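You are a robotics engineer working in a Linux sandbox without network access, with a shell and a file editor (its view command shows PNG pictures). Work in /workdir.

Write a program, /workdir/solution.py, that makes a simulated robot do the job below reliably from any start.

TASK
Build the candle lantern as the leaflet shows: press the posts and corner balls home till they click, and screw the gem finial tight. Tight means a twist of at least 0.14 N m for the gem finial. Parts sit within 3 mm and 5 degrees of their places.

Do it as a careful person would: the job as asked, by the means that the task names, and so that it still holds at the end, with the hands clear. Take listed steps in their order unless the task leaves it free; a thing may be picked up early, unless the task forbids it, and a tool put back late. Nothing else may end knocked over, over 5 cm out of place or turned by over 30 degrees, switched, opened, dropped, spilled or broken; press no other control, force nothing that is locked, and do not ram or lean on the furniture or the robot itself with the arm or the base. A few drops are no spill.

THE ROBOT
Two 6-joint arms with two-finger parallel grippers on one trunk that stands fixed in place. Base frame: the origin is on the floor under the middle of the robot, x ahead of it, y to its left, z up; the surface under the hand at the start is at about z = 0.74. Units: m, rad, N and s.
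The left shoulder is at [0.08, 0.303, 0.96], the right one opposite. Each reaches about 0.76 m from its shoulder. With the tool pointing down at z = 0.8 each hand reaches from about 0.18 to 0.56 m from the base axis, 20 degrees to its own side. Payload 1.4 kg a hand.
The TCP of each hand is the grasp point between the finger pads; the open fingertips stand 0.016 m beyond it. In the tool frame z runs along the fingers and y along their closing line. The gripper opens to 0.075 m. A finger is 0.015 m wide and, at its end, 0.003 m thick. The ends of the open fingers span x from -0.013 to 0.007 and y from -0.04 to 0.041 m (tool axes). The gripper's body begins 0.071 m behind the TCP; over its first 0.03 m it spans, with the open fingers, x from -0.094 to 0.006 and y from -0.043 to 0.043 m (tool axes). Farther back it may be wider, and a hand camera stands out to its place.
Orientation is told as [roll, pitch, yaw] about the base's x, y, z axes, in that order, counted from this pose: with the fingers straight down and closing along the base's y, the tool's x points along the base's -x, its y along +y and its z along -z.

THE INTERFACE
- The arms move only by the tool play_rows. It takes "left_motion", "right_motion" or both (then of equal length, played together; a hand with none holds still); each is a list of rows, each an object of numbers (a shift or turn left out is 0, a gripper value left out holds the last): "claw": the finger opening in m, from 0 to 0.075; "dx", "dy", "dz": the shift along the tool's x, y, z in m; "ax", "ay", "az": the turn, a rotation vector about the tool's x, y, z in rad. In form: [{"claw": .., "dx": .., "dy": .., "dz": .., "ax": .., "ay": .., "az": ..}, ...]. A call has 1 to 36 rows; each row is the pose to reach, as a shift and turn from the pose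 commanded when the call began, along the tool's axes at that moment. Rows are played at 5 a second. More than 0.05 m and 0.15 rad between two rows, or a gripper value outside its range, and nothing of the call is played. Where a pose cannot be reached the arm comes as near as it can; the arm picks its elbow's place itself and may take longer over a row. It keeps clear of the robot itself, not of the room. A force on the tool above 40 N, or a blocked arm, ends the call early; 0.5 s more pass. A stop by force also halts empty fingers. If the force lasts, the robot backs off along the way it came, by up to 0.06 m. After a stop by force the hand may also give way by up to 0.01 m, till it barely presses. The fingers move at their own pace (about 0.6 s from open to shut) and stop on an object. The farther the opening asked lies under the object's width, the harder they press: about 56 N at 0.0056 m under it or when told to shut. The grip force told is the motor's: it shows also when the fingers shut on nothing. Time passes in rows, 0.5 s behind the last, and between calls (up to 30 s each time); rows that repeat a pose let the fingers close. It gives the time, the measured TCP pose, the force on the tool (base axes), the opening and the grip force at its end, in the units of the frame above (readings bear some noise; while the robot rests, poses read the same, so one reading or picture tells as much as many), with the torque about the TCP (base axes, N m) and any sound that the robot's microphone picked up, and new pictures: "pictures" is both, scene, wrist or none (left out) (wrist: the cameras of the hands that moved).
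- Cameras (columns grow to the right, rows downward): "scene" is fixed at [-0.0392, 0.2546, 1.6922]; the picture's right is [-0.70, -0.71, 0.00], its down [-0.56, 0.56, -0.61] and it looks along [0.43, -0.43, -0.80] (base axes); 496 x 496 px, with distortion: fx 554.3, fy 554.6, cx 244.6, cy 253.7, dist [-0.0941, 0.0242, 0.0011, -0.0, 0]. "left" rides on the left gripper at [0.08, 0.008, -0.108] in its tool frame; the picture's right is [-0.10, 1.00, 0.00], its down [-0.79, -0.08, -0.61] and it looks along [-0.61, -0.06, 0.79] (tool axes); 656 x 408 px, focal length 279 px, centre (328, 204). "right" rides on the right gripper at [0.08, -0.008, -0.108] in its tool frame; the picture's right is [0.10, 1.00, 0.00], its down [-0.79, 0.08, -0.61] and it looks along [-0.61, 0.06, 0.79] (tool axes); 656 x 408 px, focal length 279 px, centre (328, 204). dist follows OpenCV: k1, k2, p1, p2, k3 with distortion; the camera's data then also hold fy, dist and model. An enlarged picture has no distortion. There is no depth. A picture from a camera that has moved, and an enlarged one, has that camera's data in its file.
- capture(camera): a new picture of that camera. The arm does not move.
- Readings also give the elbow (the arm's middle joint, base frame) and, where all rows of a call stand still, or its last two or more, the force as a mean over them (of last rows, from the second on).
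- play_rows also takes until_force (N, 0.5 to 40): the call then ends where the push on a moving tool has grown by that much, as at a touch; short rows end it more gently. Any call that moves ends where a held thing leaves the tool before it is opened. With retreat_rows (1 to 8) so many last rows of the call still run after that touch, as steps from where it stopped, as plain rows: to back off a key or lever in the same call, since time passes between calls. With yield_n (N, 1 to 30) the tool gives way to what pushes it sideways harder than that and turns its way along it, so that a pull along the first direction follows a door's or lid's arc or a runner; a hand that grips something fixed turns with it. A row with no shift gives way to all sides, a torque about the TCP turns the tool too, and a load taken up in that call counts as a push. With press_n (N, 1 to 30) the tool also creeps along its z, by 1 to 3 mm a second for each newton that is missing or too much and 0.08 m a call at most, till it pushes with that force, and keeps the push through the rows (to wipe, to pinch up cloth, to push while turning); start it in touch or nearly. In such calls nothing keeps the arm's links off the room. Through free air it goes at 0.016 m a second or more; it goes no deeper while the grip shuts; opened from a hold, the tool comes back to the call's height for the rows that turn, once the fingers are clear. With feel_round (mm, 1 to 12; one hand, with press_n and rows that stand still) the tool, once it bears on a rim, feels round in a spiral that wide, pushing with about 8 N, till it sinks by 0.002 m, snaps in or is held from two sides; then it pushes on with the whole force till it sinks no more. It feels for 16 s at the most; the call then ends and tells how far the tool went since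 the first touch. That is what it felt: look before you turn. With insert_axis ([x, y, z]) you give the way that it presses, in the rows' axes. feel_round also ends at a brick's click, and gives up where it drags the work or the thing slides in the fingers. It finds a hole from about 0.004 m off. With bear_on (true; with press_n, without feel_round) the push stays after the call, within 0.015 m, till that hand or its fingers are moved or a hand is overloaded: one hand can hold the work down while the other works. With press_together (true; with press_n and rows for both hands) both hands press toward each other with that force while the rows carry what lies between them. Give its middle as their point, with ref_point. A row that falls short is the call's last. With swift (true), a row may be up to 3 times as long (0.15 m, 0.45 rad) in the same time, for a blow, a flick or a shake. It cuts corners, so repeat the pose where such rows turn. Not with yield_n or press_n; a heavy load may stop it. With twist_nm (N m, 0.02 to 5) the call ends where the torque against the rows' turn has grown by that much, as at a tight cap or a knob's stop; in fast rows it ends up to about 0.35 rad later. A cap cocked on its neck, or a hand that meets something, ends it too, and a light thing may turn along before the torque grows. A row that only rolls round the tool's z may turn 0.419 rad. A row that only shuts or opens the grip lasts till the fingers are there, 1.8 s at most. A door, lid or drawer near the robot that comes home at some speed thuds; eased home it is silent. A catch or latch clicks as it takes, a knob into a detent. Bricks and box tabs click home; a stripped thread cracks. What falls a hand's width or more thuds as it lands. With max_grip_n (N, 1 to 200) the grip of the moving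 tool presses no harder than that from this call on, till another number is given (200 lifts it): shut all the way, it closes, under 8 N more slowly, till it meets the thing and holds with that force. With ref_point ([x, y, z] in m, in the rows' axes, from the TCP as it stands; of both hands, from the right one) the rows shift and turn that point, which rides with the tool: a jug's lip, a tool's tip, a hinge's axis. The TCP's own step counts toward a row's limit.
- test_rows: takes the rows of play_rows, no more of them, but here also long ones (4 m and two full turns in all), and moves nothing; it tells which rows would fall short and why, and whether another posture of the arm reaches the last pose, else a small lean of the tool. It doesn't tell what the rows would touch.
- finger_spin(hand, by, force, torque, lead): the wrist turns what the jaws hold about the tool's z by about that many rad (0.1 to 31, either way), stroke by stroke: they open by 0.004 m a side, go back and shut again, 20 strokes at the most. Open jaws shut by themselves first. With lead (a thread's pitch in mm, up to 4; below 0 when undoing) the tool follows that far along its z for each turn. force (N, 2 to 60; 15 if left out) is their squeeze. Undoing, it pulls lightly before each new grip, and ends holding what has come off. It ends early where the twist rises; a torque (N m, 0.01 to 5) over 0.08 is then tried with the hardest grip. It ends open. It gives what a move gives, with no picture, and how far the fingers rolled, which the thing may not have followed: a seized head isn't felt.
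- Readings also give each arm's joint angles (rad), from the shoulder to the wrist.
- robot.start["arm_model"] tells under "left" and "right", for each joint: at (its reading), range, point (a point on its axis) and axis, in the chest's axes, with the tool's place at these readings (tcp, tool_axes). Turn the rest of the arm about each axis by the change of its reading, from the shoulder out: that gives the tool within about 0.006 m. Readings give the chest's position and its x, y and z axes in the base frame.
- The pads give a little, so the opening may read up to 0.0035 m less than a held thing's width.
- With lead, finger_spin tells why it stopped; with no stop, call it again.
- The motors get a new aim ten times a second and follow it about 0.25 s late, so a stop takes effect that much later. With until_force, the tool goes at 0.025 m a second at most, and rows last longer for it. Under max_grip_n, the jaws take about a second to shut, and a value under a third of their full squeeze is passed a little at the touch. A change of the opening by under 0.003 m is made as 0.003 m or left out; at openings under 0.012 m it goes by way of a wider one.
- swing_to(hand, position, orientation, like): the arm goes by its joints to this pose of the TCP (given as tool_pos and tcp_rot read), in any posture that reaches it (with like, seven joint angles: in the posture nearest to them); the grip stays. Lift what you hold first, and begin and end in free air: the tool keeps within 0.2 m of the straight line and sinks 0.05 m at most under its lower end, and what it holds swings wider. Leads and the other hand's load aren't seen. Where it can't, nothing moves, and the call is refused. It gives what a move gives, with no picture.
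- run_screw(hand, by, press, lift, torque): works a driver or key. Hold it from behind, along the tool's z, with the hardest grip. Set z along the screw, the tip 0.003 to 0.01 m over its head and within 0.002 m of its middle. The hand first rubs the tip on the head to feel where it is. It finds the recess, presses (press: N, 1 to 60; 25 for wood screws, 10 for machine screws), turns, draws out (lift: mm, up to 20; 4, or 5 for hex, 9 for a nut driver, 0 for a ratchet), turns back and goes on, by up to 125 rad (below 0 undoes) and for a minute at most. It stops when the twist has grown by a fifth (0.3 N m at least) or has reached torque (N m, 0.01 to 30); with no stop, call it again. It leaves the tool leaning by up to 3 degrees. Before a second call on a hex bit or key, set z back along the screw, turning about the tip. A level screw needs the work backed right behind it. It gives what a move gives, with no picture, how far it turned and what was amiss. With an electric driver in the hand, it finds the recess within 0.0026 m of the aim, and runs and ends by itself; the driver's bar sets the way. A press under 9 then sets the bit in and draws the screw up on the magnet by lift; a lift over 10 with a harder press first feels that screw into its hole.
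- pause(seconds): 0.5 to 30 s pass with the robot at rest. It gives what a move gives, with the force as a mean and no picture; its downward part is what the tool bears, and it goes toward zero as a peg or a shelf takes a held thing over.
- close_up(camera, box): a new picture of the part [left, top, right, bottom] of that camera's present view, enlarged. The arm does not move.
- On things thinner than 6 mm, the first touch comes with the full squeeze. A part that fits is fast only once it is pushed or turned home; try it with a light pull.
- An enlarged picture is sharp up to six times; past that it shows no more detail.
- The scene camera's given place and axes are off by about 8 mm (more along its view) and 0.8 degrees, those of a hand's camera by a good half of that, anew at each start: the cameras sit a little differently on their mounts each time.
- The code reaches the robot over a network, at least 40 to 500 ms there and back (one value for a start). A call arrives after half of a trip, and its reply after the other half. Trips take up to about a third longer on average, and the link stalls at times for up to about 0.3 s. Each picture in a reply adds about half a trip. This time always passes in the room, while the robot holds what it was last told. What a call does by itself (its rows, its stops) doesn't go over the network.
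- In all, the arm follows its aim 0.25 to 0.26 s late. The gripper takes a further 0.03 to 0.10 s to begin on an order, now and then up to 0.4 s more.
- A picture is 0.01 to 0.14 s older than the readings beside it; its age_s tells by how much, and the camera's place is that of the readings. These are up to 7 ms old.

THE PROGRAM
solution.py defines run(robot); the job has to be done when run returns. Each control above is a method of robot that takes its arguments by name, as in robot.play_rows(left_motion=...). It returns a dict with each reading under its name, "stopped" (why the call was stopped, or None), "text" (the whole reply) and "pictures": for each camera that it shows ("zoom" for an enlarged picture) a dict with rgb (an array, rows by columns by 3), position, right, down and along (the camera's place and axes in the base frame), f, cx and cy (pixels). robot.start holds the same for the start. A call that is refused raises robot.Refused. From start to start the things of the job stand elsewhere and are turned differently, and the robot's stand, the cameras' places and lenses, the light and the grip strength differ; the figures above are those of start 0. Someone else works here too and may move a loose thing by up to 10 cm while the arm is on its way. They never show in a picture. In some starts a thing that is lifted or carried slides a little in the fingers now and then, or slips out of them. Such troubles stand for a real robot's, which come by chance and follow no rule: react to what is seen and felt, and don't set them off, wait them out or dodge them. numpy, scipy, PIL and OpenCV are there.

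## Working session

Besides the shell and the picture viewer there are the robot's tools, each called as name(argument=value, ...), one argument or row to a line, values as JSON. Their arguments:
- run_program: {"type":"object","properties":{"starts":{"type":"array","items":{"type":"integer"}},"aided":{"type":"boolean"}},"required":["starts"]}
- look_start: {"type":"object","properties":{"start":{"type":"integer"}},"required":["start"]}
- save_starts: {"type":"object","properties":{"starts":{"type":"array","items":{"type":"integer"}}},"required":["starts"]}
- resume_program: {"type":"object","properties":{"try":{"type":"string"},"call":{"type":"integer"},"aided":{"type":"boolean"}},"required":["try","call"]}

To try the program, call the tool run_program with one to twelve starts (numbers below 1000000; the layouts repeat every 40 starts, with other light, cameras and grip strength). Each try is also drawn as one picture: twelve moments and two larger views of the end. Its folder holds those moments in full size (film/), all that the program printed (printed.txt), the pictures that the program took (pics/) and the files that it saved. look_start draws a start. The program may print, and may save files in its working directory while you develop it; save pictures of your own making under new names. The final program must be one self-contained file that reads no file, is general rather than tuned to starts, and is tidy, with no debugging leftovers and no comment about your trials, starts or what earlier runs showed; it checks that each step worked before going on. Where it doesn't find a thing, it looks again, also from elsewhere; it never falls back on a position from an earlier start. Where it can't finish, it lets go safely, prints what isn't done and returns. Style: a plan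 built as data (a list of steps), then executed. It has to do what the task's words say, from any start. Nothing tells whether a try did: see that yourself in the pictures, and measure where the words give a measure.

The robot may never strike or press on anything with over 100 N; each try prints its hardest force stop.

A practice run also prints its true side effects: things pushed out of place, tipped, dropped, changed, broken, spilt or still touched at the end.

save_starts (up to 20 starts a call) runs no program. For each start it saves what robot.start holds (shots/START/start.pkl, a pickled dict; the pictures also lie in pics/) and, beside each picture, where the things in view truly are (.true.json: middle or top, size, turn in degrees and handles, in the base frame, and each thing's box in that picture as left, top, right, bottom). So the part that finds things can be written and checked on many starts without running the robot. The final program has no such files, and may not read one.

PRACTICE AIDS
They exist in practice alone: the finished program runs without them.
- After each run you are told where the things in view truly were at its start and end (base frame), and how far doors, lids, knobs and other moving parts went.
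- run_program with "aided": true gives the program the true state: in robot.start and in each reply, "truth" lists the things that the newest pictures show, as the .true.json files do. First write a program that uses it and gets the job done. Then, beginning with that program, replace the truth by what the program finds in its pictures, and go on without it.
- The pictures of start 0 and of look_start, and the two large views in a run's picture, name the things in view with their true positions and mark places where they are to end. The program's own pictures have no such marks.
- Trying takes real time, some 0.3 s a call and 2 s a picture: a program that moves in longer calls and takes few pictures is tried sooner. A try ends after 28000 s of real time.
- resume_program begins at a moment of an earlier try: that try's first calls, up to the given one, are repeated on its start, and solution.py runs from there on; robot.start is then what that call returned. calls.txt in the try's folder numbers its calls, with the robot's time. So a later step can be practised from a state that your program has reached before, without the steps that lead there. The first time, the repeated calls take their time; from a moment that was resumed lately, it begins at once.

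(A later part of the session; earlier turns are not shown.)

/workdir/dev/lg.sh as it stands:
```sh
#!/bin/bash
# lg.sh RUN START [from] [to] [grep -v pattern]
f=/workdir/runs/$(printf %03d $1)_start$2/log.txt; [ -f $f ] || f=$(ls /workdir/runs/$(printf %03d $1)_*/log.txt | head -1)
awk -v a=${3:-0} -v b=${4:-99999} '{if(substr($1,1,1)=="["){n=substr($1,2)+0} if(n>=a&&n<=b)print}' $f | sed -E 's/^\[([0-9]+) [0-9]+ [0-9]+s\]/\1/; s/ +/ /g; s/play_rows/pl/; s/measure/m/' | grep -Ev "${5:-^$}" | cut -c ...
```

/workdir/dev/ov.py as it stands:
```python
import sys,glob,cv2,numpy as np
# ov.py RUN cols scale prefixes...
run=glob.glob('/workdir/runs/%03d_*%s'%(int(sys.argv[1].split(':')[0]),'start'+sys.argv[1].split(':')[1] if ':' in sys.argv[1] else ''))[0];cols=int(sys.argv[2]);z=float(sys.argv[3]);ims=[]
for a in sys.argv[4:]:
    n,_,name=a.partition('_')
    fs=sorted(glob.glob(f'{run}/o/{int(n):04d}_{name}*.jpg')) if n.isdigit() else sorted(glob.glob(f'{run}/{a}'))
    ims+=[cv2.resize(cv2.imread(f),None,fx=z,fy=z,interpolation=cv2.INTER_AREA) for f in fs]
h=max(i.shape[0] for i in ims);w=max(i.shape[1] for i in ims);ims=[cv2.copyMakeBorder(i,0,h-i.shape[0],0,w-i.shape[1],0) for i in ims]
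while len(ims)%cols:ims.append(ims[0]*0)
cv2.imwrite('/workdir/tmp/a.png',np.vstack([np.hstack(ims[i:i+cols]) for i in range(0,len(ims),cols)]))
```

run_program(
  starts=[10,12,14,1,2,3,7,8,13],
)

```text
start 10: the program ran to its end; ended at 1772 s after 1221 calls; force stops 0; side effects: none; picture: runs/027_start10/film.png
truly, at the start (base frame, m): lantern plinth middle [0.312, -0.111, 0.753], turned 157.0 degrees; mirror pane middle [0.247, 0.189, 0.797], turned -93.0 degrees; lattice pane middle [0.315, 0.185, 0.797], turned -93.0 degrees; lattice pane middle [0.383, 0.181, 0.797], turned -93.0 degrees; lattice pane middle [0.451, 0.177, 0.797], turned -93.0 degrees; candle cup middle [0.233, -0.287, 0.76], turned 50.0 degrees; battery candle middle [0.22, -0.383, 0.781], turned 111.0 degrees; top frame middle [0.403, -0.325, 0.759], turned -90.0 degrees; lantern roof middle [0.435, -0.496, 0.774], turned -143.0 degrees; grooved post middle [0.241, 0.069, 0.808], turned -93.0 degrees; grooved post middle [0.309, 0.065, 0.808], turned -93.0 degrees; grooved post middle [0.377, 0.061, 0.808], turned -93.0 degrees; grooved post middle [0.445, 0.057, 0.808], turned -93.0 degrees; gem finial middle [0.16, -0.493, 0.752], turned 122.0 degrees; corner ball middle [0.232, -0.438, 0.758], turned 154.0 degrees; corner ball middle [0.303, -0.43, 0.758], turned -90.0 degrees
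truly, at the end (base frame, m): lantern plinth middle [0.312, -0.11, 0.753], turned 157.0 degrees; mirror pane middle [0.358, -0.129, 0.809], turned -114.0 degrees; lattice pane middle [0.332, -0.063, 0.809], turned -23.0 degrees; lattice pane middle [0.293, -0.156, 0.809], turned -23.0 degrees; candle cup middle [0.311, -0.109, 0.772], turned -63.0 degrees; battery candle middle [0.311, -0.11, 0.797], turned 147.0 degrees; top frame middle [0.312, -0.11, 0.871], turned -113.0 degrees; lantern roof middle [0.312, -0.11, 0.895], turned -23.0 degrees; grooved post middle [0.378, -0.083, 0.808], turned 157.0 degrees; grooved post middle [0.339, -0.175, 0.808], turned -114.0 degrees; grooved post middle [0.286, -0.044, 0.808], turned -113.0 degrees; grooved post middle [0.247, -0.136, 0.808], turned 157.0 degrees; gem finial middle [0.312, -0.11, 0.924], turned 4.0 degrees; corner ball middle [0.242, -0.137, 0.885], turned -39.0 degrees; corner ball middle [0.34, -0.179, 0.885], turned -71.0 degrees; corner ball middle [0.382, -0.082, 0.885], turned 107.0 degrees
calls 1221 done 19 815 no camera shows seat for ball 1

start 12: the program ran to its end; ended at 1312 s after 861 calls; force stops 0; side effects: none; picture: runs/027_start12/film.png
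truly, at the start (base frame, m): lantern plinth middle [0.508, -0.144, 0.753], turned 27.0 degrees; mirror pane middle [0.385, 0.129, 0.797], turned -91.0 degrees; lattice pane middle [0.453, 0.128, 0.797], turned -91.0 degrees; lattice pane middle [0.521, 0.127, 0.797], turned -91.0 degrees; lattice pane middle [0.589, 0.126, 0.797], turned -91.0 degrees; candle cup middle [0.422, -0.301, 0.76], turned 172.0 degrees; battery candle middle [0.373, -0.413, 0.781], turned 53.0 degrees; top frame middle [0.553, -0.375, 0.759], turned -90.0 degrees; lantern roof middle [0.58, -0.624, 0.766], turned -114.0 degrees; grooved post middle [0.385, 0.009, 0.808], turned -91.0 degrees; grooved post middle [0.453, 0.008, 0.808], turned -91.0 degrees; grooved post middle [0.521, 0.007, 0.808], turned -91.0 degrees; grooved post middle [0.589, 0.006, 0.808], turned -91.0 degrees; gem finial middle [0.327, -0.551, 0.753], turned 79.0 degrees; corner ball middle [0.435, -0.534, 0.758], turned 43.0 degrees; corner ball middle [0.453, -0.48, 0.758], turned -90.0 degrees
truly, at the end (base frame, m): lantern plinth middle [0.376, -0.187, 0.753], turned 3.0 degrees; mirror pane middle [0.385, 0.129, 0.797], turned -91.0 degrees; lattice pane middle [0.453, 0.128, 0.797], turned -91.0 degrees; lattice pane middle [0.521, 0.127, 0.797], turned -91.0 degrees; lattice pane middle [0.589, 0.126, 0.797], turned -91.0 degrees; candle cup middle [0.375, -0.187, 0.772], turned -141.0 degrees; battery candle middle [0.375, -0.186, 0.797], turned -51.0 degrees; top frame middle [0.553, -0.375, 0.759], turned -90.0 degrees; lantern roof middle [0.58, -0.624, 0.766], turned -114.0 degrees; grooved post middle [0.423, -0.134, 0.808], turned -177.0 degrees; grooved post middle [0.428, -0.234, 0.808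], turned -87.0 degrees; grooved post middle [0.323, -0.139, 0.808], turned 3.0 degrees; grooved post middle [0.37, -0.236, 0.799], turned 93.0 degrees; gem finial middle [0.327, -0.551, 0.753], turned 79.0 degrees; corner ball middle [0.435, -0.534, 0.758], turned 43.0 degrees; corner ball middle [0.453, -0.48, 0.758], turned -90.0 degrees
STOP near right post cannot find the post 4
calls 861 done 6 334 post 4 does not click; 339 post 4 is not where it should be; 431 post 4 does not click; 491 post 4 does not click; 552 post 4 does not click; 582 no camera shows seat for post 4; 633 post 4 does not click; 679 post 4 does not click; 725 post 4 does not click; 772 post 4 does not click; 777 post 4 is not where it should be; 860 cannot find post 4

start 14: the program ran to its end; ended at 649 s after 873 calls; force stops 0; side effects: none; picture: runs/027_start14/film.png
truly, at the start (base frame, m): lantern plinth middle [0.465, 0.16, 0.753], turned 48.0 degrees; mirror pane middle [0.388, 0.438, 0.797], turned -91.0 degrees; lattice pane middle [0.456, 0.437, 0.797], turned -91.0 degrees; lattice pane middle [0.524, 0.436, 0.797], turned -91.0 degrees; lattice pane middle [0.592, 0.435, 0.797], turned -91.0 degrees; candle cup middle [0.392, -0.004, 0.76], turned 88.0 degrees; battery candle middle [0.311, -0.075, 0.759], turned 94.0 degrees; top frame middle [0.558, -0.058, 0.759], turned 51.0 degrees; lantern roof middle [0.6, -0.215, 0.774], turned -109.0 degrees; grooved post middle [0.388, 0.318, 0.808], turned -91.0 degrees; grooved post middle [0.456, 0.317, 0.808], turned -91.0 degrees; grooved post middle [0.524, 0.316, 0.808], turned -91.0 degrees; grooved post middle [0.592, 0.315, 0.808], turned -91.0 degrees; gem finial middle [0.367, -0.246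, 0.76], turned 64.0 degrees; corner ball middle [0.518, -0.211, 0.758], turned 130.0 degrees; corner ball middle [0.432, -0.067, 0.758], turned -73.0 degrees
truly, at the end (base frame, m): lantern plinth middle [0.395, 0.169, 0.753], turned 60.0 degrees; mirror pane middle [0.439, 0.144, 0.809], turned -120.0 degrees; lattice pane middle [0.42, 0.212, 0.809], turned 149.0 degrees; lattice pane middle [0.371, 0.126, 0.809], turned 150.0 degrees; lattice pane middle [0.588, 0.433, 0.797], turned -91.0 degrees; candle cup middle [0.395, 0.169, 0.772], turned -93.0 degrees; battery candle middle [0.395, 0.169, 0.797], turned -81.0 degrees; top frame middle [0.558, -0.058, 0.759], turned 51.0 degrees; lantern roof middle [0.6, -0.215, 0.774], turned -109.0 degrees; grooved post middle [0.464, 0.187, 0.808], turned -120.0 degrees; grooved post middle [0.413, 0.101, 0.808], turned -121.0 degrees; grooved post middle [0.377, 0.238, 0.808], turned 59.0 degrees; grooved post middle [0.327, 0.151, 0.808], turned -121.0 degrees; gem finial middle [0.367, -0.246, 0.76], turned 64.0 degrees; corner ball middle [0.518, -0.211, 0.758], turned 130.0 degrees; corner ball middle [0.432, -0.067, 0.758], turned -73.0 degrees
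STOP front lattice pane no hand can take the pane 3
While clearing the left hand: the left arm did not arrive (None).
While clearing the left hand: the left arm did not arrive (None).
calls 873 done 10 621 left arm did not arrive (None); 626 left arm did not arrive (None); 637 fingers do not get round pane 3; 644 left arm did not arrive (None); 674 no hand can take pane 3; 704 no hand can take pane 3; 734 no hand can take pane 3; 763 no hand can take pane 3; 792 no hand can take pane 3; 819 no hand can take pane 3; 845 no hand can take pane 3; 871 no hand can take pane 3

start 1: the program ran to its end; ended at 1398 s after 1232 calls; force stops 0; side effects: none; picture: runs/027_start1/film.png
truly, at the start (base frame, m): lantern plinth middle [0.4, -0.217, 0.753], turned -141.0 degrees; mirror pane middle [0.356, 0.061, 0.797], turned -85.0 degrees; lattice pane middle [0.424, 0.067, 0.797], turned -85.0 degrees; lattice pane middle [0.492, 0.072, 0.797], turned -85.0 degrees; lattice pane middle [0.56, 0.078, 0.797], turned -85.0 degrees; candle cup middle [0.353, -0.395, 0.76], turned -90.0 degrees; battery candle middle [0.353, -0.475, 0.781], turned -90.0 degrees; top frame middle [0.503, -0.425, 0.759], turned -90.0 degrees; lantern roof middle [0.533, -0.562, 0.774], turned -90.0 degrees; grooved post middle [0.367, -0.058, 0.808], turned -85.0 degrees; grooved post middle [0.435, -0.053, 0.808], turned -85.0 degrees; grooved post middle [0.503, -0.047, 0.808], turned -85.0 degrees; grooved post middle [0.571, -0.042, 0.808], turned -85.0 degrees; gem finial middle [0.315, -0.529, 0.76], turned -54.0 degrees; corner ball middle [0.268, -0.476, 0.75], turned 72.0 degrees; corner ball middle [0.448, -0.644, 0.75], turned -109.0 degrees
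truly, at the end (base frame, m): lantern plinth middle [0.395, -0.21, 0.753], turned -139.0 degrees; lattice pane middle [0.362, -0.173, 0.809], turned -139.0 degrees; lattice pane middle [0.428, -0.248, 0.809], turned -139.0 degrees; lattice pane middle [0.356, -0.242, 0.809], turned -49.0 degrees; top frame middle [0.395, -0.21, 0.871], turned -50.0 degrees; lantern roof middle [0.395, -0.211, 0.895], turned -50.0 degrees; grooved post middle [0.389, -0.28, 0.808], turned -49.0 degrees; gem finial middle [0.395, -0.211, 0.924], turned 25.0 degrees; corner ball middle [0.388, -0.285, 0.885], turned 172.0 degrees; corner ball middle [0.32, -0.204, 0.885], turned -7.0 degrees; corner ball middle [0.469, -0.216, 0.885], turned 75.0 degrees; corner ball middle [0.401, -0.135, 0.885], turned 60.0 degrees; roof board middle [0.458, -0.48, 0.758], turned -90.0 degrees
calls 1232 done 19

start 2: the program ran to its end; ended at 1881 s after 1246 calls; force stops 0; side effects: none; picture: runs/027_start2/film.png
truly, at the start (base frame, m): lantern plinth middle [0.4, -0.069, 0.753], turned -82.0 degrees; mirror pane middle [0.326, 0.182, 0.797], turned -88.0 degrees; lattice pane middle [0.394, 0.184, 0.797], turned -88.0 degrees; lattice pane middle [0.462, 0.186, 0.797], turned -88.0 degrees; lattice pane middle [0.53, 0.188, 0.797], turned -88.0 degrees; candle cup middle [0.343, -0.502, 0.76], turned 61.0 degrees; battery candle middle [0.478, -0.48, 0.781], turned -25.0 degrees; top frame middle [0.48, -0.285, 0.759], turned 88.0 degrees; lantern roof middle [0.564, -0.488, 0.774], turned 5.0 degrees; grooved post middle [0.331, 0.062, 0.808], turned -88.0 degrees; grooved post middle [0.399, 0.064, 0.808], turned -88.0 degrees; grooved post middle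 [0.467, 0.066, 0.808], turned -88.0 degrees; grooved post middle [0.535, 0.068, 0.808], turned -88.0 degrees; gem finial middle [0.314, -0.419, 0.76], turned -87.0 degrees; corner ball middle [0.507, -0.398, 0.758], turned 72.0 degrees; corner ball middle [0.266, -0.358, 0.75], turned 103.0 degrees
truly, at the end (base frame, m): lantern plinth middle [0.329, -0.095, 0.753], turned -74.0 degrees; lattice pane middle [0.343, -0.143, 0.809], turned -165.0 degrees; lattice pane middle [0.28, -0.108, 0.809], turned -74.0 degrees; top frame middle [0.328, -0.095, 0.871], turned 106.0 degrees; lantern roof middle [0.328, -0.095, 0.895], turned -164.0 degrees; grooved post middle [0.391, -0.129, 0.808], turned -164.0 degrees; grooved post middle [0.295, -0.157, 0.808], turned -163.0 degrees; gem finial middle [0.328, -0.095, 0.924], turned -1.0 degrees; corner ball middle [0.394, -0.131, 0.885], turned 102.0 degrees; corner ball middle [0.292, -0.16, 0.885], turned 165.0 degrees; corner ball middle [0.263, -0.058, 0.885], turned -3.0 degrees; corner ball middle [0.364, -0.029, 0.885], turned 22.0 degrees; roof board middle [0.462, -0.378, 0.758], turned -90.0 degrees
calls 1246 done 19 346 seat for mirror has moved; 862 ball 4 is not where it should be

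start 3: the program ran to its end; ended at 1630 s after 1343 calls; force stops 0; side effects: none; picture: runs/027_start3/film.png
truly, at the start (base frame, m): lantern plinth middle [0.377, -0.105, 0.753], turned 30.0 degrees; mirror pane middle [0.25, 0.169, 0.797], turned -90.0 degrees; lattice pane middle [0.318, 0.169, 0.797], turned -90.0 degrees; lattice pane middle [0.386, 0.17, 0.797], turned -90.0 degrees; lattice pane middle [0.454, 0.171, 0.797], turned -90.0 degrees; candle cup middle [0.248, -0.285, 0.76], turned -147.0 degrees; battery candle middle [0.241, -0.382, 0.781], turned -22.0 degrees; top frame middle [0.39, -0.297, 0.759], turned 76.0 degrees; lantern roof middle [0.463, -0.474, 0.774], turned -89.0 degrees; grooved post middle [0.253, 0.049, 0.808], turned -90.0 degrees; grooved post middle [0.321, 0.049, 0.808], turned -90.0 degrees; grooved post middle [0.389, 0.05, 0.808], turned -90.0 degrees; grooved post middle [0.457, 0.051, 0.808], turned -90.0 degrees; gem finial middle [0.221, -0.462, 0.76], turned -90.0 degrees; corner ball middle [0.35, -0.465, 0.758], turned 141.0 degrees; corner ball middle [0.305, -0.422, 0.758], turned -80.0 degrees
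truly, at the end (base frame, m): lantern plinth middle [0.376, -0.084, 0.753], turned 28.0 degrees; mirror pane middle [0.421, -0.061, 0.809], turned -62.0 degrees; lattice pane middle [0.352, -0.04, 0.809], turned -152.0 degrees; lattice pane middle [0.4, -0.127, 0.809], turned -152.0 degrees; lattice pane middle [0.332, -0.107, 0.809], turned 118.0 degrees; candle cup middle [0.376, -0.085, 0.772], turned 94.0 degrees; battery candle middle [0.376, -0.084, 0.797], turned 4.0 degrees; top frame middle [0.376, -0.084, 0.871], turned 117.0 degrees; lantern roof middle [0.377, -0.084, 0.895], turned 117.0 degrees; grooved post middle [0.444, -0.104, 0.808], turned -152.0 degrees; grooved post middle [0.397, -0.016, 0.808], turned -152.0 degrees; grooved post middle [0.308, -0.063, 0.808], turned -152.0 degrees; grooved post middle [0.356, -0.152, 0.808], turned -152.0 degrees; gem finial middle [0.377, -0.084, 0.924], turned 140.0 degrees; corner ball middle [0.399, -0.013, 0.885], turned -59.0 degrees; corner ball middle [0.353, -0.155, 0.885], turned 64.0 degrees
calls 1343 done 19 623 pane 3 is not where it should be; 983 ball 1 is not where it should be; 1005 hole of ball 1 does not show

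start 7: the program ran to its end; ended at 1551 s after 1399 calls; force stops 0; side effects: none; picture: runs/027_start7/film.png
truly, at the start (base frame, m): lantern plinth middle [0.475, -0.226, 0.753], turned 2.0 degrees; mirror pane middle [0.318, 0.082, 0.797], turned -91.0 degrees; lattice pane middle [0.386, 0.08, 0.797], turned -91.0 degrees; lattice pane middle [0.454, 0.078, 0.797], turned -91.0 degrees; lattice pane middle [0.522, 0.077, 0.797], turned -91.0 degrees; candle cup middle [0.265, -0.408, 0.76], turned 163.0 degrees; battery candle middle [0.399, -0.539, 0.781], turned -110.0 degrees; top frame middle [0.448, -0.442, 0.759], turned -94.0 degrees; lantern roof middle [0.497, -0.657, 0.772], turned 130.0 degrees; grooved post middle [0.317, -0.038, 0.808], turned -91.0 degrees; grooved post middle [0.385, -0.04, 0.808], turned -91.0 degrees; grooved post middle [0.453, -0.042, 0.808], turned -91.0 degrees; grooved post middle [0.521, -0.043, 0.808], turned -91.0 degrees; gem finial middle [0.251, -0.587, 0.76], turned 19.0 degrees; corner ball middle [0.214, -0.476, 0.75], turned -138.0 degrees; corner ball middle [0.341, -0.54, 0.758], turned -94.0 degrees
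truly, at the end (base frame, m): lantern plinth middle [0.375, -0.23, 0.753], turned 4.0 degrees; mirror pane middle [0.425, -0.227, 0.809], turned -86.0 degrees; lattice pane middle [0.372, -0.18, 0.809], turned -176.0 degrees; lattice pane middle [0.38, -0.28, 0.809], turned -176.0 degrees; lattice pane middle [0.326, -0.234, 0.809], turned -86.0 degrees; top frame middle [0.375, -0.23, 0.871], turned 3.0 degrees; lantern roof middle [0.375, -0.23, 0.895], turned -177.0 degrees; grooved post middle [0.422, -0.176, 0.808], turned -86.0 degrees; grooved post middle [0.429, -0.276, 0.808], turned 93.0 degrees; grooved post middle [0.322, -0.183, 0.808], turned -86.0 degrees; grooved post middle [0.329, -0.283, 0.808], turned -86.0 degrees; gem finial middle [0.375, -0.23, 0.924], turned 165.0 degrees; corner ball middle [0.431, -0.28, 0.885], turned 146.0 degrees; corner ball middle [0.319, -0.18, 0.885], turned 86.0 degrees; corner ball middle [0.325, -0.286, 0.885], turned 160.0 degrees; corner ball middle [0.425, -0.174, 0.885], turned 118.0 degrees
calls 1399 done 19

start 8: the program ran to its end; ended at 822 s after 663 calls; force stops 0; side effects: none; picture: runs/027_start8/film.png
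truly, at the start (base frame, m): lantern plinth middle [0.507, 0.039, 0.753], turned 124.0 degrees; mirror pane middle [0.391, 0.328, 0.797], turned -88.0 degrees; lattice pane middle [0.458, 0.33, 0.797], turned -88.0 degrees; lattice pane middle [0.526, 0.333, 0.797], turned -88.0 degrees; lattice pane middle [0.594, 0.335, 0.797], turned -88.0 degrees; candle cup middle [0.363, -0.141, 0.76], turned 26.0 degrees; battery candle middle [0.423, -0.218, 0.781], turned 30.0 degrees; top frame middle [0.553, -0.175, 0.759], turned -90.0 degrees; lantern roof middle [0.583, -0.312, 0.774], turned -90.0 degrees; grooved post middle [0.397, 0.208, 0.808], turned -88.0 degrees; grooved post middle [0.465, 0.21, 0.808], turned -88.0 degrees; grooved post middle [0.533, 0.213, 0.808], turned -88.0 degrees; grooved post middle [0.6, 0.215, 0.808], turned -88.0 degrees; gem finial middle [0.346, -0.326, 0.755], turned 180.0 degrees; corner ball middle [0.431, -0.155, 0.758], turned -70.0 degrees; corner ball middle [0.46, -0.299, 0.758], turned 31.0 degrees
truly, at the end (base frame, m): lantern plinth middle [0.386, 0.061, 0.753], turned 112.0 degrees; mirror pane middle [0.433, 0.08, 0.809], turned 112.0 degrees; lattice pane middle [0.369, 0.108, 0.809], turned -159.0 degrees; lattice pane middle [0.404, 0.015, 0.809], turned -159.0 degrees; lattice pane middle [0.594, 0.335, 0.797], turned -88.0 degrees; candle cup middle [0.385, 0.061, 0.772], turned -120.0 degrees; battery candle middle [0.385, 0.061, 0.797], turned 46.0 degrees; top frame middle [0.553, -0.175, 0.759], turned -90.0 degrees; lantern roof middle [0.583, -0.312, 0.774], turned -90.0 degrees; grooved post middle [0.414, 0.126, 0.808], turned 22.0 degrees; grooved post middle [0.451, 0.033, 0.808], turned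 -158.0 degrees; grooved post middle [0.321, 0.089, 0.808], turned 111.0 degrees; grooved post middle [0.358, -0.004, 0.808], turned -156.0 degrees; gem finial middle [0.346, -0.326, 0.755], turned 180.0 degrees; corner ball middle [0.431, -0.155, 0.758], turned -70.0 degrees; corner ball middle [0.46, -0.299, 0.758], turned 31.0 degrees
STOP front lattice pane no hand can take the pane 3
calls 663 done 10 135 candle is not where it should be; 661 no hand can take pane 3; 661 no hand can take pane 3; 661 no hand can take pane 3; 661 no hand can take pane 3; 661 no hand can take pane 3; 661 no hand can take pane 3; 661 no hand can take pane 3; 661 no hand can take pane 3; 661 no hand can take pane 3; 661 no hand can take pane 3; 661 no hand can take pane 3; 661 no hand can take pane 3

start 13: the program ran to its end; ended at 780 s after 619 calls; force stops 0; side effects: none; picture: runs/027_start13/film.png
truly, at the start (base frame, m): lantern plinth middle [0.543, -0.099, 0.753], turned 6.0 degrees; mirror pane middle [0.378, 0.17, 0.797], turned -88.0 degrees; lattice pane middle [0.446, 0.172, 0.797], turned -88.0 degrees; lattice pane middle [0.514, 0.174, 0.797], turned -88.0 degrees; lattice pane middle [0.582, 0.176, 0.797], turned -88.0 degrees; candle cup middle [0.403, -0.295, 0.76], turned -90.0 degrees; battery candle middle [0.403, -0.375, 0.781], turned -90.0 degrees; top frame middle [0.553, -0.325, 0.759], turned -90.0 degrees; lantern roof middle [0.598, -0.517, 0.774], turned 133.0 degrees; grooved post middle [0.383, 0.05, 0.808], turned -88.0 degrees; grooved post middle [0.451, 0.052, 0.808], turned -88.0 degrees; grooved post middle [0.519, 0.054, 0.808], turned -88.0 degrees; grooved post middle [0.587, 0.056, 0.808], turned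 -88.0 degrees; gem finial middle [0.378, -0.455, 0.76], turned 127.0 degrees; corner ball middle [0.312, -0.362, 0.75], turned 138.0 degrees; corner ball middle [0.46, -0.386, 0.758], turned -139.0 degrees
truly, at the end (base frame, m): lantern plinth middle [0.37, -0.162, 0.753], turned 6.0 degrees; mirror pane middle [0.42, -0.158, 0.809], turned -85.0 degrees; lattice pane middle [0.364, -0.112, 0.809], turned 6.0 degrees; lattice pane middle [0.376, -0.212, 0.809], turned -174.0 degrees; lattice pane middle [0.582, 0.176, 0.797], turned -88.0 degrees; candle cup middle [0.369, -0.163, 0.772], turned -70.0 degrees; battery candle middle [0.369, -0.163, 0.797], turned -102.0 degrees; top frame middle [0.553, -0.325, 0.759], turned -90.0 degrees; lantern roof middle [0.598, -0.517, 0.774], turned 133.0 degrees; grooved post middle [0.415, -0.107, 0.808], turned -175.0 degrees; grooved post middle [0.425, -0.207, 0.808], turned -84.0 degrees; grooved post middle [0.315, -0.118, 0.808], turned -173.0 degrees; grooved post middle [0.325, -0.217, 0.808], turned -176.0 degrees; gem finial middle [0.378, -0.455, 0.76], turned 127.0 degrees; corner ball middle [0.312, -0.362, 0.75], turned 138.0 degrees; corner ball middle [0.46, -0.386, 0.758], turned -139.0 degrees
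STOP front lattice pane no hand can take the pane 3
calls 619 done 10 617 no hand can take pane 3; 617 no hand can take pane 3; 617 no hand can take pane 3; 617 no hand can take pane 3; 617 no hand can take pane 3; 617 no hand can take pane 3; 617 no hand can take pane 3; 617 no hand can take pane 3; 617 no hand can take pane 3; 617 no hand can take pane 3; 617 no hand can take pane 3; 617 no hand can take pane 3
```

```bash
cd /workdir; W=150 dev/lg.sh 27 12 280 345 ' m [rl] (right|left)' | head -90
```

```text
280 m r plinth True sup 0.77 seen 0.34 surp 0 moved [-0.1 0.1 0. -0. -0. 0. ] z1.9
280 ALIGN [-0.57 -0.22 -1.06 -0.48 4.87 -0.18] doubt 0.62
281 pl r 6 [-1.09 0.24 -9.13 -0.26 -4.84 -0.04] F[ 2. 0. -0.] T[ 0.04 -0.12 0.04] w17.3 
282 pl r 6 [ 0.01 -0.12 -8.72 -0.37 -4.83 -0.03] F[ 1. 1. -0.] T[ 0.05 -0.13 0.04] w17.3 
283 pl r 6 [ 0.01 -0.12 -8.72 -0.37 -4.83 -0.03] F[ 1. -0. -1.] T[ 0.04 -0.1 0.04] w17.3 
284 pl r 6 [ 0.01 -0.12 -8.72 -0.37 -4.83 -0.03] F[ 2. -0. -0.] T[ 0.04 -0.14 0.02] w17.3 
285 m r post 4 True sup 0.79 seen 0.58 surp 0 moved [ 0. 0. 0. 0. 0. -0.] z1.5
286 m r plinth True sup 0.77 seen 0.34 surp 0 moved [ 0. 0.1 0. -0. -0. -0. ] z1.9
286 ALIGN [-0.58 -0.24 -1.11 -0.48 4.93 -0.16] doubt 0.61
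287 pl r 6 [-1.12 0.26 -9.12 -0.36 -4.88 -0.04] F[ 2. 0. -1.] T[ 0.04 -0.13 0.01] w17.3 
288 pl r 6 [ 0.11 -0.09 -8.84 -0.27 -4.94 0.04] F[ 2. -0. -1.] T[ 0.01 -0.15 0.01] w17.3 
289 pl r 6 [ 0.11 -0.09 -8.84 -0.27 -4.94 0.04] F[ 1. 0. -1.] T[ 0.03 -0.14 0.06] w17.3 
290 pl r 6 [ 0.04 -0.09 -8.89 -0.26 -4.94 0.04] F[ 2. -1. -0.] T[ 0.03 -0.11 0.05] w17.3 
291 pl r 3 [11.28 0.03 0.8 -0.25 -4.88 0.03] F[ 2. -0. -1.] T[ 0.04 -0.11 0.07] w17.3 
292 pl r 13 [-9.09 -0.36 -0.25 0.3 5.32 -0.11] F[ 3. -0. 2.] T[0.06 0.13 0.04] w17.3 
292 DOWN [-9.83 -1.4 12. -1.19 11.14 0.24]
293 m r post 4 True sup 0.78 seen 0.57 surp 1 moved [ 0.5 0. -0.2 0.1 -0.8 -0. ] z1.5
294 m r plinth True sup 0.80 seen 0.39 surp 5 moved [-1. -0.5 -0.7 0.1 0.1 -0.3] z2.1
295 pl r 3 [ -7.55 -0.09 -12.92 -0.07 -4.48 0.42] F[ 3. -0. 1.] T[-0.02 0.08 0.05] w17.3 
295 LOOKOUTS 474 [4.1 4.32 4.57 4.75]
297 pl l 30 [ 451.21 -422.1 149.38 99.29 19.74 148.12] F[ 5. -2. 0.] T[ 0.06 -0.02 -0.05] w13.8 
298 m r post 4 True sup 0.83 seen 0.60 surp 0 moved [-0.1 0.1 0. 0. -0.1 0. ] z1.5
299 m r plinth True sup 0.76 seen 0.36 surp 3 moved [-0.6 0.7 -0. 0.1 0. -0. ] z2.1
300 m l plinth None sup 0.38 seen 0.10 surp -1 moved [ 0. -0. 0. -0. 0. -0.] z3.8
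301 m l post 4 True sup 0.70 seen 0.58 surp 2 moved [ 4.2 -1.4 0.6 -0.3 -0.3 0.7] z2.1
301 ALIGN [-11.12 -4.12 11.65 -0.98 7.17 0.37] doubt 0.86
302 pl r 4 [ 4.57 2.94 5.45 -0.21 -7. 0.62] F[-0. -0. 1.] T[-0.04 0.06 0.01] w17.3 
303 pl r 4 [-0. -0.64 -0.02 -0.07 0. -0.08] F[0. 1. 2.] T[ 0.02 0.06 -0.03] w17.3 
304 pl r 4 [ 0.51 -0.5 -0.84 -0.06 0.23 -0.11] F[-1. 2. 2.] T[-0.01 0.06 -0.03] w17.3 
305 m r post 4 True sup 0.79 seen 0.59 surp 2 moved [ 0.1 -0. -0.1 0.1 -0.6 -0.2] z1.5
306 m r plinth True sup 0.73 seen 0.29 surp 2 moved [ 0.2 -0.8 0.2 0. -0. -0.3] z1.9
307 m l plinth None sup 0.41 seen 0.09 surp -1 moved [ 0. 0. 0. -0. -0. 0.] z4.0
308 m l post 4 True sup 0.78 seen 0.53 surp 1 moved [-0. 0. 0.1 0. 0.2 0.2] z2.1
308 ALIGN [ 0.42 0.17 7.13 0.01 -0.65 0.02] doubt 0.69
309 pl r 4 [13.52 -0.56 10.18 0.08 0.75 -0.05] F[-9. -1. 4.] T[-0.03 0.17 -0.11] w17.3 
309 DOWN [-0.11 -0.26 2. 0.14 -0.33 0.03]
310 m r post 4 True sup 0.79 seen 0.58 surp 0 moved [-0. -0. 0. -0. -0.2 -0.1] z1.5
311 m r plinth True sup 0.80 seen 0.40 surp 2 moved [ 0.6 -0.1 0.7 0.1 -0.1 -0.2] z1.9
312 m l plinth None sup 0.86 seen 0.01 surp -1 moved [-0. 0. -0. 0. 0. -0.] z4.0
313 m l post 4 True sup 0.80 seen 0.47 surp 1 moved [ 0.3 -0.2 0.3 -0. 0. 0.1] z2.0
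313 IN [-0.36 -0.36 1.91 -0.02 -0.22 0.12]
314 pl r 2 [0. 0. 0. 0. 0. 0.] F[-0. 0. -0.] T[0.01 0.03 0. ] w25.1 
315 pl r 6 [-23.62 0.4 -45.1 -0.19 -0.41 0.02] F[ 2. 3. -3.] T[ 0.05 -0.09 -0.14] w25.1 
316 m r plinth True sup 0.77 seen 0.39 surp 1 moved [-0.3 0.2 0.2 -0. -0. -0.2] z1.9
317 m r post 4 True sup 0.75 seen 0.62 surp 2 moved [-0.4 -0.5 1.6 -0.2 0.6 -0.2] z1.6
318 m l plinth None sup 0.86 seen 0.02 surp -1 moved [0. 0. 0. 0. 0. 0.] z4.0
319 m l post 4 True sup 0.86 seen 0.47 surp 13 moved [ 0.2 -0.4 0.2 0.1 -1.1 -2.5] z2.0
319 SEATED [np.True_, np.True_] [-0.21 -0.72 1.59 -0.09 -0.08 -2.36]
320 pl l 30 [ 91.67 -489.44 -394.08 -99.87 -18.62 -148.63] F[1. 1. 1.] T[-0.03 -0.04 -0.02] w13.8 
322 pl r 20 [-60.89 0.02 -38.99 -47.63 39.78 -93.26] F[ 0. -1. -1.] T[-0.02 -0.01 0. ] w17.3 
323 m r plinth True sup 0.69 seen 0.41 surp 1 moved [-1.5 0.1 -0.6 -0.1 0.1 0.1] z2.1
324 m r post 4 False sup 0.15 seen 0.82 surp -1 moved [ 0. -0. 0. 0. 0. 0.] z4.3
325 pl r 4 [-1.68 -0.46 15.91 -0.2 -0.35 -0.09] F[ 1. -0. 0.] T[-0.08 0. -0.02] w17.3 
326 pl r 4 [1. 1.48 0.04 0.06 0.04 0.11] F[-0. 1. 2.] T[-0.01 0.01 -0.03] w17.3 
327 m r plinth True sup 0.68 seen 0.42 surp 2 moved [ 0.4 -1. -0.1 -0.1 -0. -0.2] z2.0
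328 m r post 4 False sup 0.12 seen 0.68 surp -1 moved [-0. 0. 0. -0. 0. -0.] z4.0
329 pl r 3 [ 1.29 0.58 13.06 0.07 0.11 0.18] F[0. 0. 1.] T[-0.08 0. 0.01] w17.3 
330 pl r 3 [ 0.72 -0.41 8.8 -0.25 0.09 0.11] F[-1. 0. 1.] T[-0.02 0. -0.04] w17.3 
331 pl r 13 [-1.37 1.24 3.16 -0.64 -0.34 -0.17] F[-2. -1. -3.] T[ 0.03 -0.02 0.07] w17.3 
331 POKED 26 [ -5.27 1.62 -12.56] False
332 pl r 13 [-2.26 3.96 8.96 -1.39 -0.45 -0.08] F[-4. -2. -1.] T[0.03 0.01 0. ] w17.3 
332 POKED 32 [-10.07 3.08 -20.47] False
333 pl r 6 [ -2. 4.16 -24.72 -0.76 -0.37 -0.15] F[-1. -1. -2.] T[ 0.01 -0.05 -0.03] w17.3 
334 pl r 2 [0. 0. 0. 0. 0. 0.] F[ 1. -1. -1.] T[ 0.03 -0.03 0.01] w17.5 
334 TROUBLE near right post : the post 4 does not click
335 FETCH post 4 right cost 0.5 tilt 0 [ 0. 2. 86.]
336 pl r 30 [ 2.03 -11.64 -16.14 1.18 -6.91 195.4 ] F[-4. 0. -2.] T[ 0.02 0.05 -0.02] w30.5 
337 m r post 4 False sup 0.13 seen 0.78 surp -1 moved [-0. -0. 0. -0. 0. -0.] z4.2
339 pl r 1 [-2.48 -1.08 2.22 0.23 -0.22 0.64] F[2. 0. 1.] T[0.02 0.02 0. ] w30.5 
339 TROUBLE near right post : the post 4 is not where it should be
341 pl r 22 [ -88.75 -50.13 -87.13 -10.32 -2.8 -142.11] F[ 1. 1. -1.] T[-0.03 -0.01 -0.05] w13.5 
342 m r plinth True sup 0.62 seen 0.48 surp 0 moved [ 0.2 -0.4 -0.1 -0. -0. -0.1] z1.0
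342 m r rack True sup 0.78 seen 0.13 surp 1 moved [-0.6 0.8 0.5 0. -0.1 0.1] z1.0
342 m r tray None sup 0.25 seen 0.40 surp -1 moved [ 0. 0. 0. 0. 0. -0.] z1.0
343 m r post 4 False sup 0.05 seen 0.65 surp -1 moved [ 0. 0. 0. 0. -0. 0.] z4.5
344 examine post 4 sup 0.76 seen 0.80 col 0.97 [ 0.35 -0.27 0.77] tilt 98/90
344 FRONT 299.92322238392524 191.71993795298025
345 FETCH post 4 right cost 19.3 tilt 9 [-7.75 0. 75.17]
```

```bash
cd /workdir; W=420 dev/lg.sh 27 14 610 650 ' m [rl] (right|left)' | head -60
```

```text
610 m r post 4 True sup 0.80 seen 0.61 surp 0 moved [-0. -0. 0. 0. 0. 0.] z4.0
611 m r pane 2 False sup 0.39 seen 0.70 surp -1 moved [-0. -0. 0. -0. -0. 0.] z2.7
612 m r pane 2 False sup 0.40 seen 0.73 surp -1 moved [-0. 0. 0. -0. -0. -0.] z2.7
612 IN [ 0.62 -0.28 0.7 -0.23 -0.38 -0.36]
613 pl l 2 [0. 0. 0. 0. 0. 0.] F[-0. 1. 1.] T[0. 0.03 0. ] w10.1 
614 pl l 7 [ -9.02 1.06 -56.53 0.12 -0.04 0.18] F[-0. 0. -3.] T[-0.04 -0.04 0.03] w10.1 
615 m l plinth True sup 0.76 seen 0.29 surp 0 moved [ 0.3 0.1 -0. -0. -0. -0. ] z2.3
616 m l pane 2 True sup 0.85 seen 0.40 surp 10 moved [-1.7 -2.8 -0.5 -2. 0.9 0.2] z2.1
617 m r plinth True sup 0.84 seen 0.26 surp 0 moved [-0.1 -0. -0.1 -0. 0. 0.1] z3.1
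618 m r pane 2 True sup 0.49 seen 0.43 surp 8 moved [ 3.2 3.6 -0.6 -1.7 0.1 -3.4] z2.7
618 SEATED [np.True_, np.True_] [-1.16 -2.91 -1.09 -3.59 1.11 -0.91]
618 CHECKPOINT front lattice pane
619 pl r 25 [ 286.15 114.3 -425.47 50.09 43.27 150.73] F[ 0. -0. -0.] T[-0.03 -0.02 0.01] w14.5 
620 FETCH pane 3 left cost 6.0 tilt 48 [ 8.2 0. 78.53]
621 pl l 20 [ -80.21 347.59 38.16 -61.55 -24.38 -103.24] F[-1. 2. -1.] T[-0.11 -1.09 -0.05] w16.1 
621 SHORT [-0.01 1.31 0.24 1.37 -0.85 -1.57] [array([-0.53, 0.18, 1.89, 0.87, -0.01, -0.02]), array([-0.01, 1.2 , 0.47, 1.47, -0.84, -1.56])] t: 611.9
chest axes: [[1.0, 0.0, 0.0], [0.0, 1.0, 0.0], [0.0, 0.0, 1.0]]
621 TROUBLE front lattice pane : the left arm did not arrive (None)
622 test_rows left hand would fall short: row 2 (row 2: joint 4 at its end (1 is at the shoulder); short by 0.007 m and 0.052 rad; another posture of the arm reaches the last pose)
623 test_rows left hand would fall short: row 2 (row 2: joint 4 at its end (1 is at the shoulder); short by 0.007 m and 0.052 rad; another posture of the arm reaches the last pose)
624 test_rows left hand would fall short: row 2 (row 2: joint 4 at its end (1 is at the shoulder); short by 0.008 m and 0.052 rad; another posture of the arm reaches the last pose)
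625 FETCH pane 3 left cost 14.3 tilt 60 [19.8 0. 87.27]
626 pl l 8 [ -3.85 37.3 4.33 -5.42 -12.31 7.33] F[ 2. 2. -2.] T[-0.05 -0.53 -0.04] w16.1 
626 SHORT [-0.03 1.18 0.35 1.43 -0.85 -1.59] [array([-0.08, 0.85, 0.8 , 1.37, -0.85, -1.67]), array([-0.05, 1.25, 0.46, 1.5 , -1.04, -1.65])] t: 615.4
chest axes: [[1.0, 0.0, 0.0], [0.0, 1.0, 0.0], [0.0, 0.0, 1.0]]
626 TROUBLE front lattice pane : the left arm did not arrive (None)
627 FETCH pane 3 left cost 11.2 tilt 48 [ 8.2 0. 78.53]
628 pl l 3 [19.45 23.77 31.06 -5.35 -0.39 5.46] F[ 8. 0. -2.] T[-0.16 -0.65 0.03] w16.1 
629 m l rack True sup 0.79 seen 0.40 surp 10 moved [ 0.9 0.4 2.8 -0.1 0.2 -0.2] z1.0
630 m l pane 3 True sup 0.55 seen 0.65 surp 5 moved [ 1.5 -0.7 0.4 0. 2.7 -0. ] z2.0
632 pl l 3 [-6.88 4.67 11.3 -1.92 0.05 2.27] F[ 4. 1. -3.] T[-0.02 -0.91 0.03] w16.1 
633 pl l 1 [ 3.83 8.74 1. -1.97 0.4 2.43] F[ 3. 1. -2.] T[-0.02 -1.02 0.02] w16.1 
634 m l pane 3 True sup 0.67 seen 0.67 surp 2 moved [-0.4 0.3 -0.9 -0.1 -3.3 0. ] z2.0
636 pl l 7 [-1.16 1.6 54.43 0.13 0.11 -0.34] F[10. -1. 3.] T[-0.08 0.01 -0.04] w16.3 
637 pl l 6 [ 6.37 -16.47 -58.03 1.95 0.52 -2.53] F[-5. 3. -2.] T[-0.01 -1.08 -0.03] w16.1 
637 TROUBLE front lattice pane : the fingers do not get round the pane 3
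638 test_rows left hand would fall short: row 2 (row 2: joint 4 at its end (1 is at the shoulder); short by 0.009 m and 0.052 rad; another posture of the arm reaches the last pose)
639 test_rows left hand would fall short: row 1, 2 (row 1: joint 4 at its end (1 is at the shoulder); short by 0.008 m and 0.017 rad; another posture of the arm reaches the last pose)
640 test_rows left hand would fall short: row 5, 6, 7, 8, 9, 10 (row 5: joint 4 at its end (1 is at the shoulder); short by 0.005 m and 0.209 rad; another posture of the arm reaches the last pose)
641 test_rows left hand would fall short: row 2 (row 2: joint 4 at its end (1 is at the shoulder); short by 0.011 m and 0.052 rad; another posture of the arm reaches the last pose)
642 test_rows left hand would fall short: row 9, 10 (row 9: joint 4 at its end (1 is at the shoulder); short by 0.007 m and 0.157 rad; another posture of the arm reaches the last pose)
643 FETCH pane 3 left cost 19.1 tilt 60 [19.8 0. 87.27]
644 pl l 4 [ 3.92 20.33 -5.08 -2.59 -11.84 4.11] F[10. 1. -4.] T[-0.15 -0.74 -0.04] w16.1 
644 SHORT [-0.05 1.22 0.6 1.42 -1.04 -1.65] [array([-0.05, 1.22, 0.53, 1.45, -1.04, -1.65])] t: 626.8
chest axes: [[1.0, 0.0, 0.0], [0.0, 1.0, 0.0], [0.0, 0.0, 1.0]]
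644 TROUBLE front lattice pane : the left arm did not arrive (None)
645 test_rows left hand would fall short: row 1, 2, 3 (row 1: joint 4 at its end (1 is at the shoulder); short by 0.014 m and 0.07 rad; another posture of the arm reaches the last pose)
646 test_rows left hand would fall short: row 1, 2, 3, 4, 5, 6, 7, 8, 9, 10, 11 (row 1: joint 4 at its end (1 is at the shoulder); short by 0.003 m and 0.087 rad; another posture of the arm reaches the last pose)
647 test_rows left hand would fall short: row 1, 2, 3 (row 1: joint 4 at its end (1 is at the shoulder); short by 0.016 m and 0.07 rad; another posture of the arm reaches the last pose)
648 test_rows left hand would fall short: row 1, 2, 3, 4, 5, 6, 7, 8, 9, 10 (row 1: joint 4 at its end (1 is at the shoulder); short by 0.005 m and 0.157 rad; another posture of the arm reaches the last pose)
649 test_rows left hand would fall short: row 1, 2, 3 (row 1: joint 4 at its end (1 is at the shoulder); short by 0.016 m and 0.07 rad; another posture of the arm reaches the last pose)
650 test_rows left hand would fall short: row 1, 2, 3, 4, 5, 6, 7, 8, 9, 10 (row 1: joint 4 at its end (1 is at the shoulder); short by 0.005 m and 0.157 rad; another posture of the arm reaches the last pose)
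```

```bash
cd /workdir; W=150 dev/lg.sh 27 12 235 280 ' m [rl] (right|left)' | grep -v " pl " | head -50; python dev/ov.py 27:12 3 0.7 311_plinth 313_post 316_plinth 319_post 323_plinth 324_post
```

```text
235 m l post 3 True sup 0.77 seen 0.78 surp 3 moved [ 0.3 -0.3 0. -0.1 -0.1 0.6] z3.8
235 SEATED [np.True_, np.True_] [ 0.09 -0.07 0.21 0.19 -0.01 0.49]
235 CHECKPOINT near right post
237 FETCH post 4 right cost 4.6 tilt 48 [-7.28 0. 81.87]
239 m r rack True sup 0.73 seen 0.12 surp 2 moved [-1.8 0.3 0.1 -0.1 0.2 0.1] z1.0
240 m r post 4 True sup 0.78 seen 0.70 surp 0 moved [ 0.1 0.2 0.1 0. -0.4 0.1] z2.1
243 m r post 4 True sup 0.77 seen 0.74 surp 5 moved [ 1.1 -1.8 0.2 -0. -0. -0.8] z1.9
249 m r post 4 True sup 0.79 seen 0.55 surp 1 moved [-0. -0.7 -0. -0.4 0.9 0.3] z1.6
250 m r post 4 True sup 0.78 seen 0.62 surp 0 moved [ 0.1 -0. -0.1 -0. 0.1 -0.3] z1.6
250 PLACE costs [ 2.74 4.37 1000003.74]
253 m r post 4 True sup 0.83 seen 0.62 surp 1 moved [ 0.2 0. -0.1 0.1 -0.3 -0.3] z1.6
254 m r plinth True sup 0.77 seen 0.28 surp 0 moved [ 0.4 -0.2 0.3 -0.1 -0. 0. ] z2.0
254 ALIGN [ 4.65 0.75 20.55 0.65 -0.75 -0.54] doubt 0.76
256 m r post 4 True sup 0.85 seen 0.61 surp 0 moved [-0.2 0. -0. 0. 0.3 -0.1] z1.6
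257 m r plinth True sup 0.75 seen 0.35 surp 2 moved [ 0.1 1. 0.3 -0. -0. 0.2] z2.1
257 ALIGN [-0.54 -1.56 6.15 0.02 0.24 -0.28] doubt 0.68
260 m r post 4 True sup 0.78 seen 0.62 surp 0 moved [ 0.2 0.1 -0. 0.1 -0.2 -0.1] z1.6
261 m r plinth True sup 0.78 seen 0.35 surp 0 moved [ 0.2 -0. 0.2 -0. -0. 0. ] z2.1
261 ALIGN [-0.02 0.86 6.02 0.04 -0.08 -0.04] doubt 0.62
263 DOWN [ 9.39 0.19 8.43 -0.27 -2.03 0.18]
264 m r post 4 True sup 0.81 seen 0.59 surp 4 moved [-9.1 -0.1 0.4 -0.1 5.8 -0.1] z1.6
265 m r plinth True sup 0.78 seen 0.34 surp 0 moved [-0.2 0.3 -0.1 -0. 0. 0.1] z1.9
267 m r post 4 True sup 0.80 seen 0.58 surp 0 moved [-0.4 -0. 0.1 -0.1 0.6 -0. ] z1.5
268 m r plinth True sup 0.78 seen 0.34 surp 0 moved [-0.1 0.3 0. -0. -0. 0.1] z1.9
268 ALIGN [-0.19 -0.14 -1.12 -0.44 4.35 -0.15] doubt 0.68
273 m r post 4 True sup 0.79 seen 0.58 surp 0 moved [-0.1 -0. 0.1 -0. 0.3 -0. ] z1.5
274 m r plinth True sup 0.77 seen 0.34 surp 0 moved [-0.1 0.3 0.1 -0. -0. 0.1] z1.9
274 ALIGN [-0.44 -0.18 -1.05 -0.46 4.69 -0.19] doubt 0.64
279 m r post 4 True sup 0.80 seen 0.58 surp 0 moved [-0.1 -0. 0. -0. 0.2 -0. ] z1.5
280 m r plinth True sup 0.77 seen 0.34 surp 0 moved [-0.1 0.1 0. -0. -0. 0. ] z1.9
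280 ALIGN [-0.57 -0.22 -1.06 -0.48 4.87 -0.18] doubt 0.62
```

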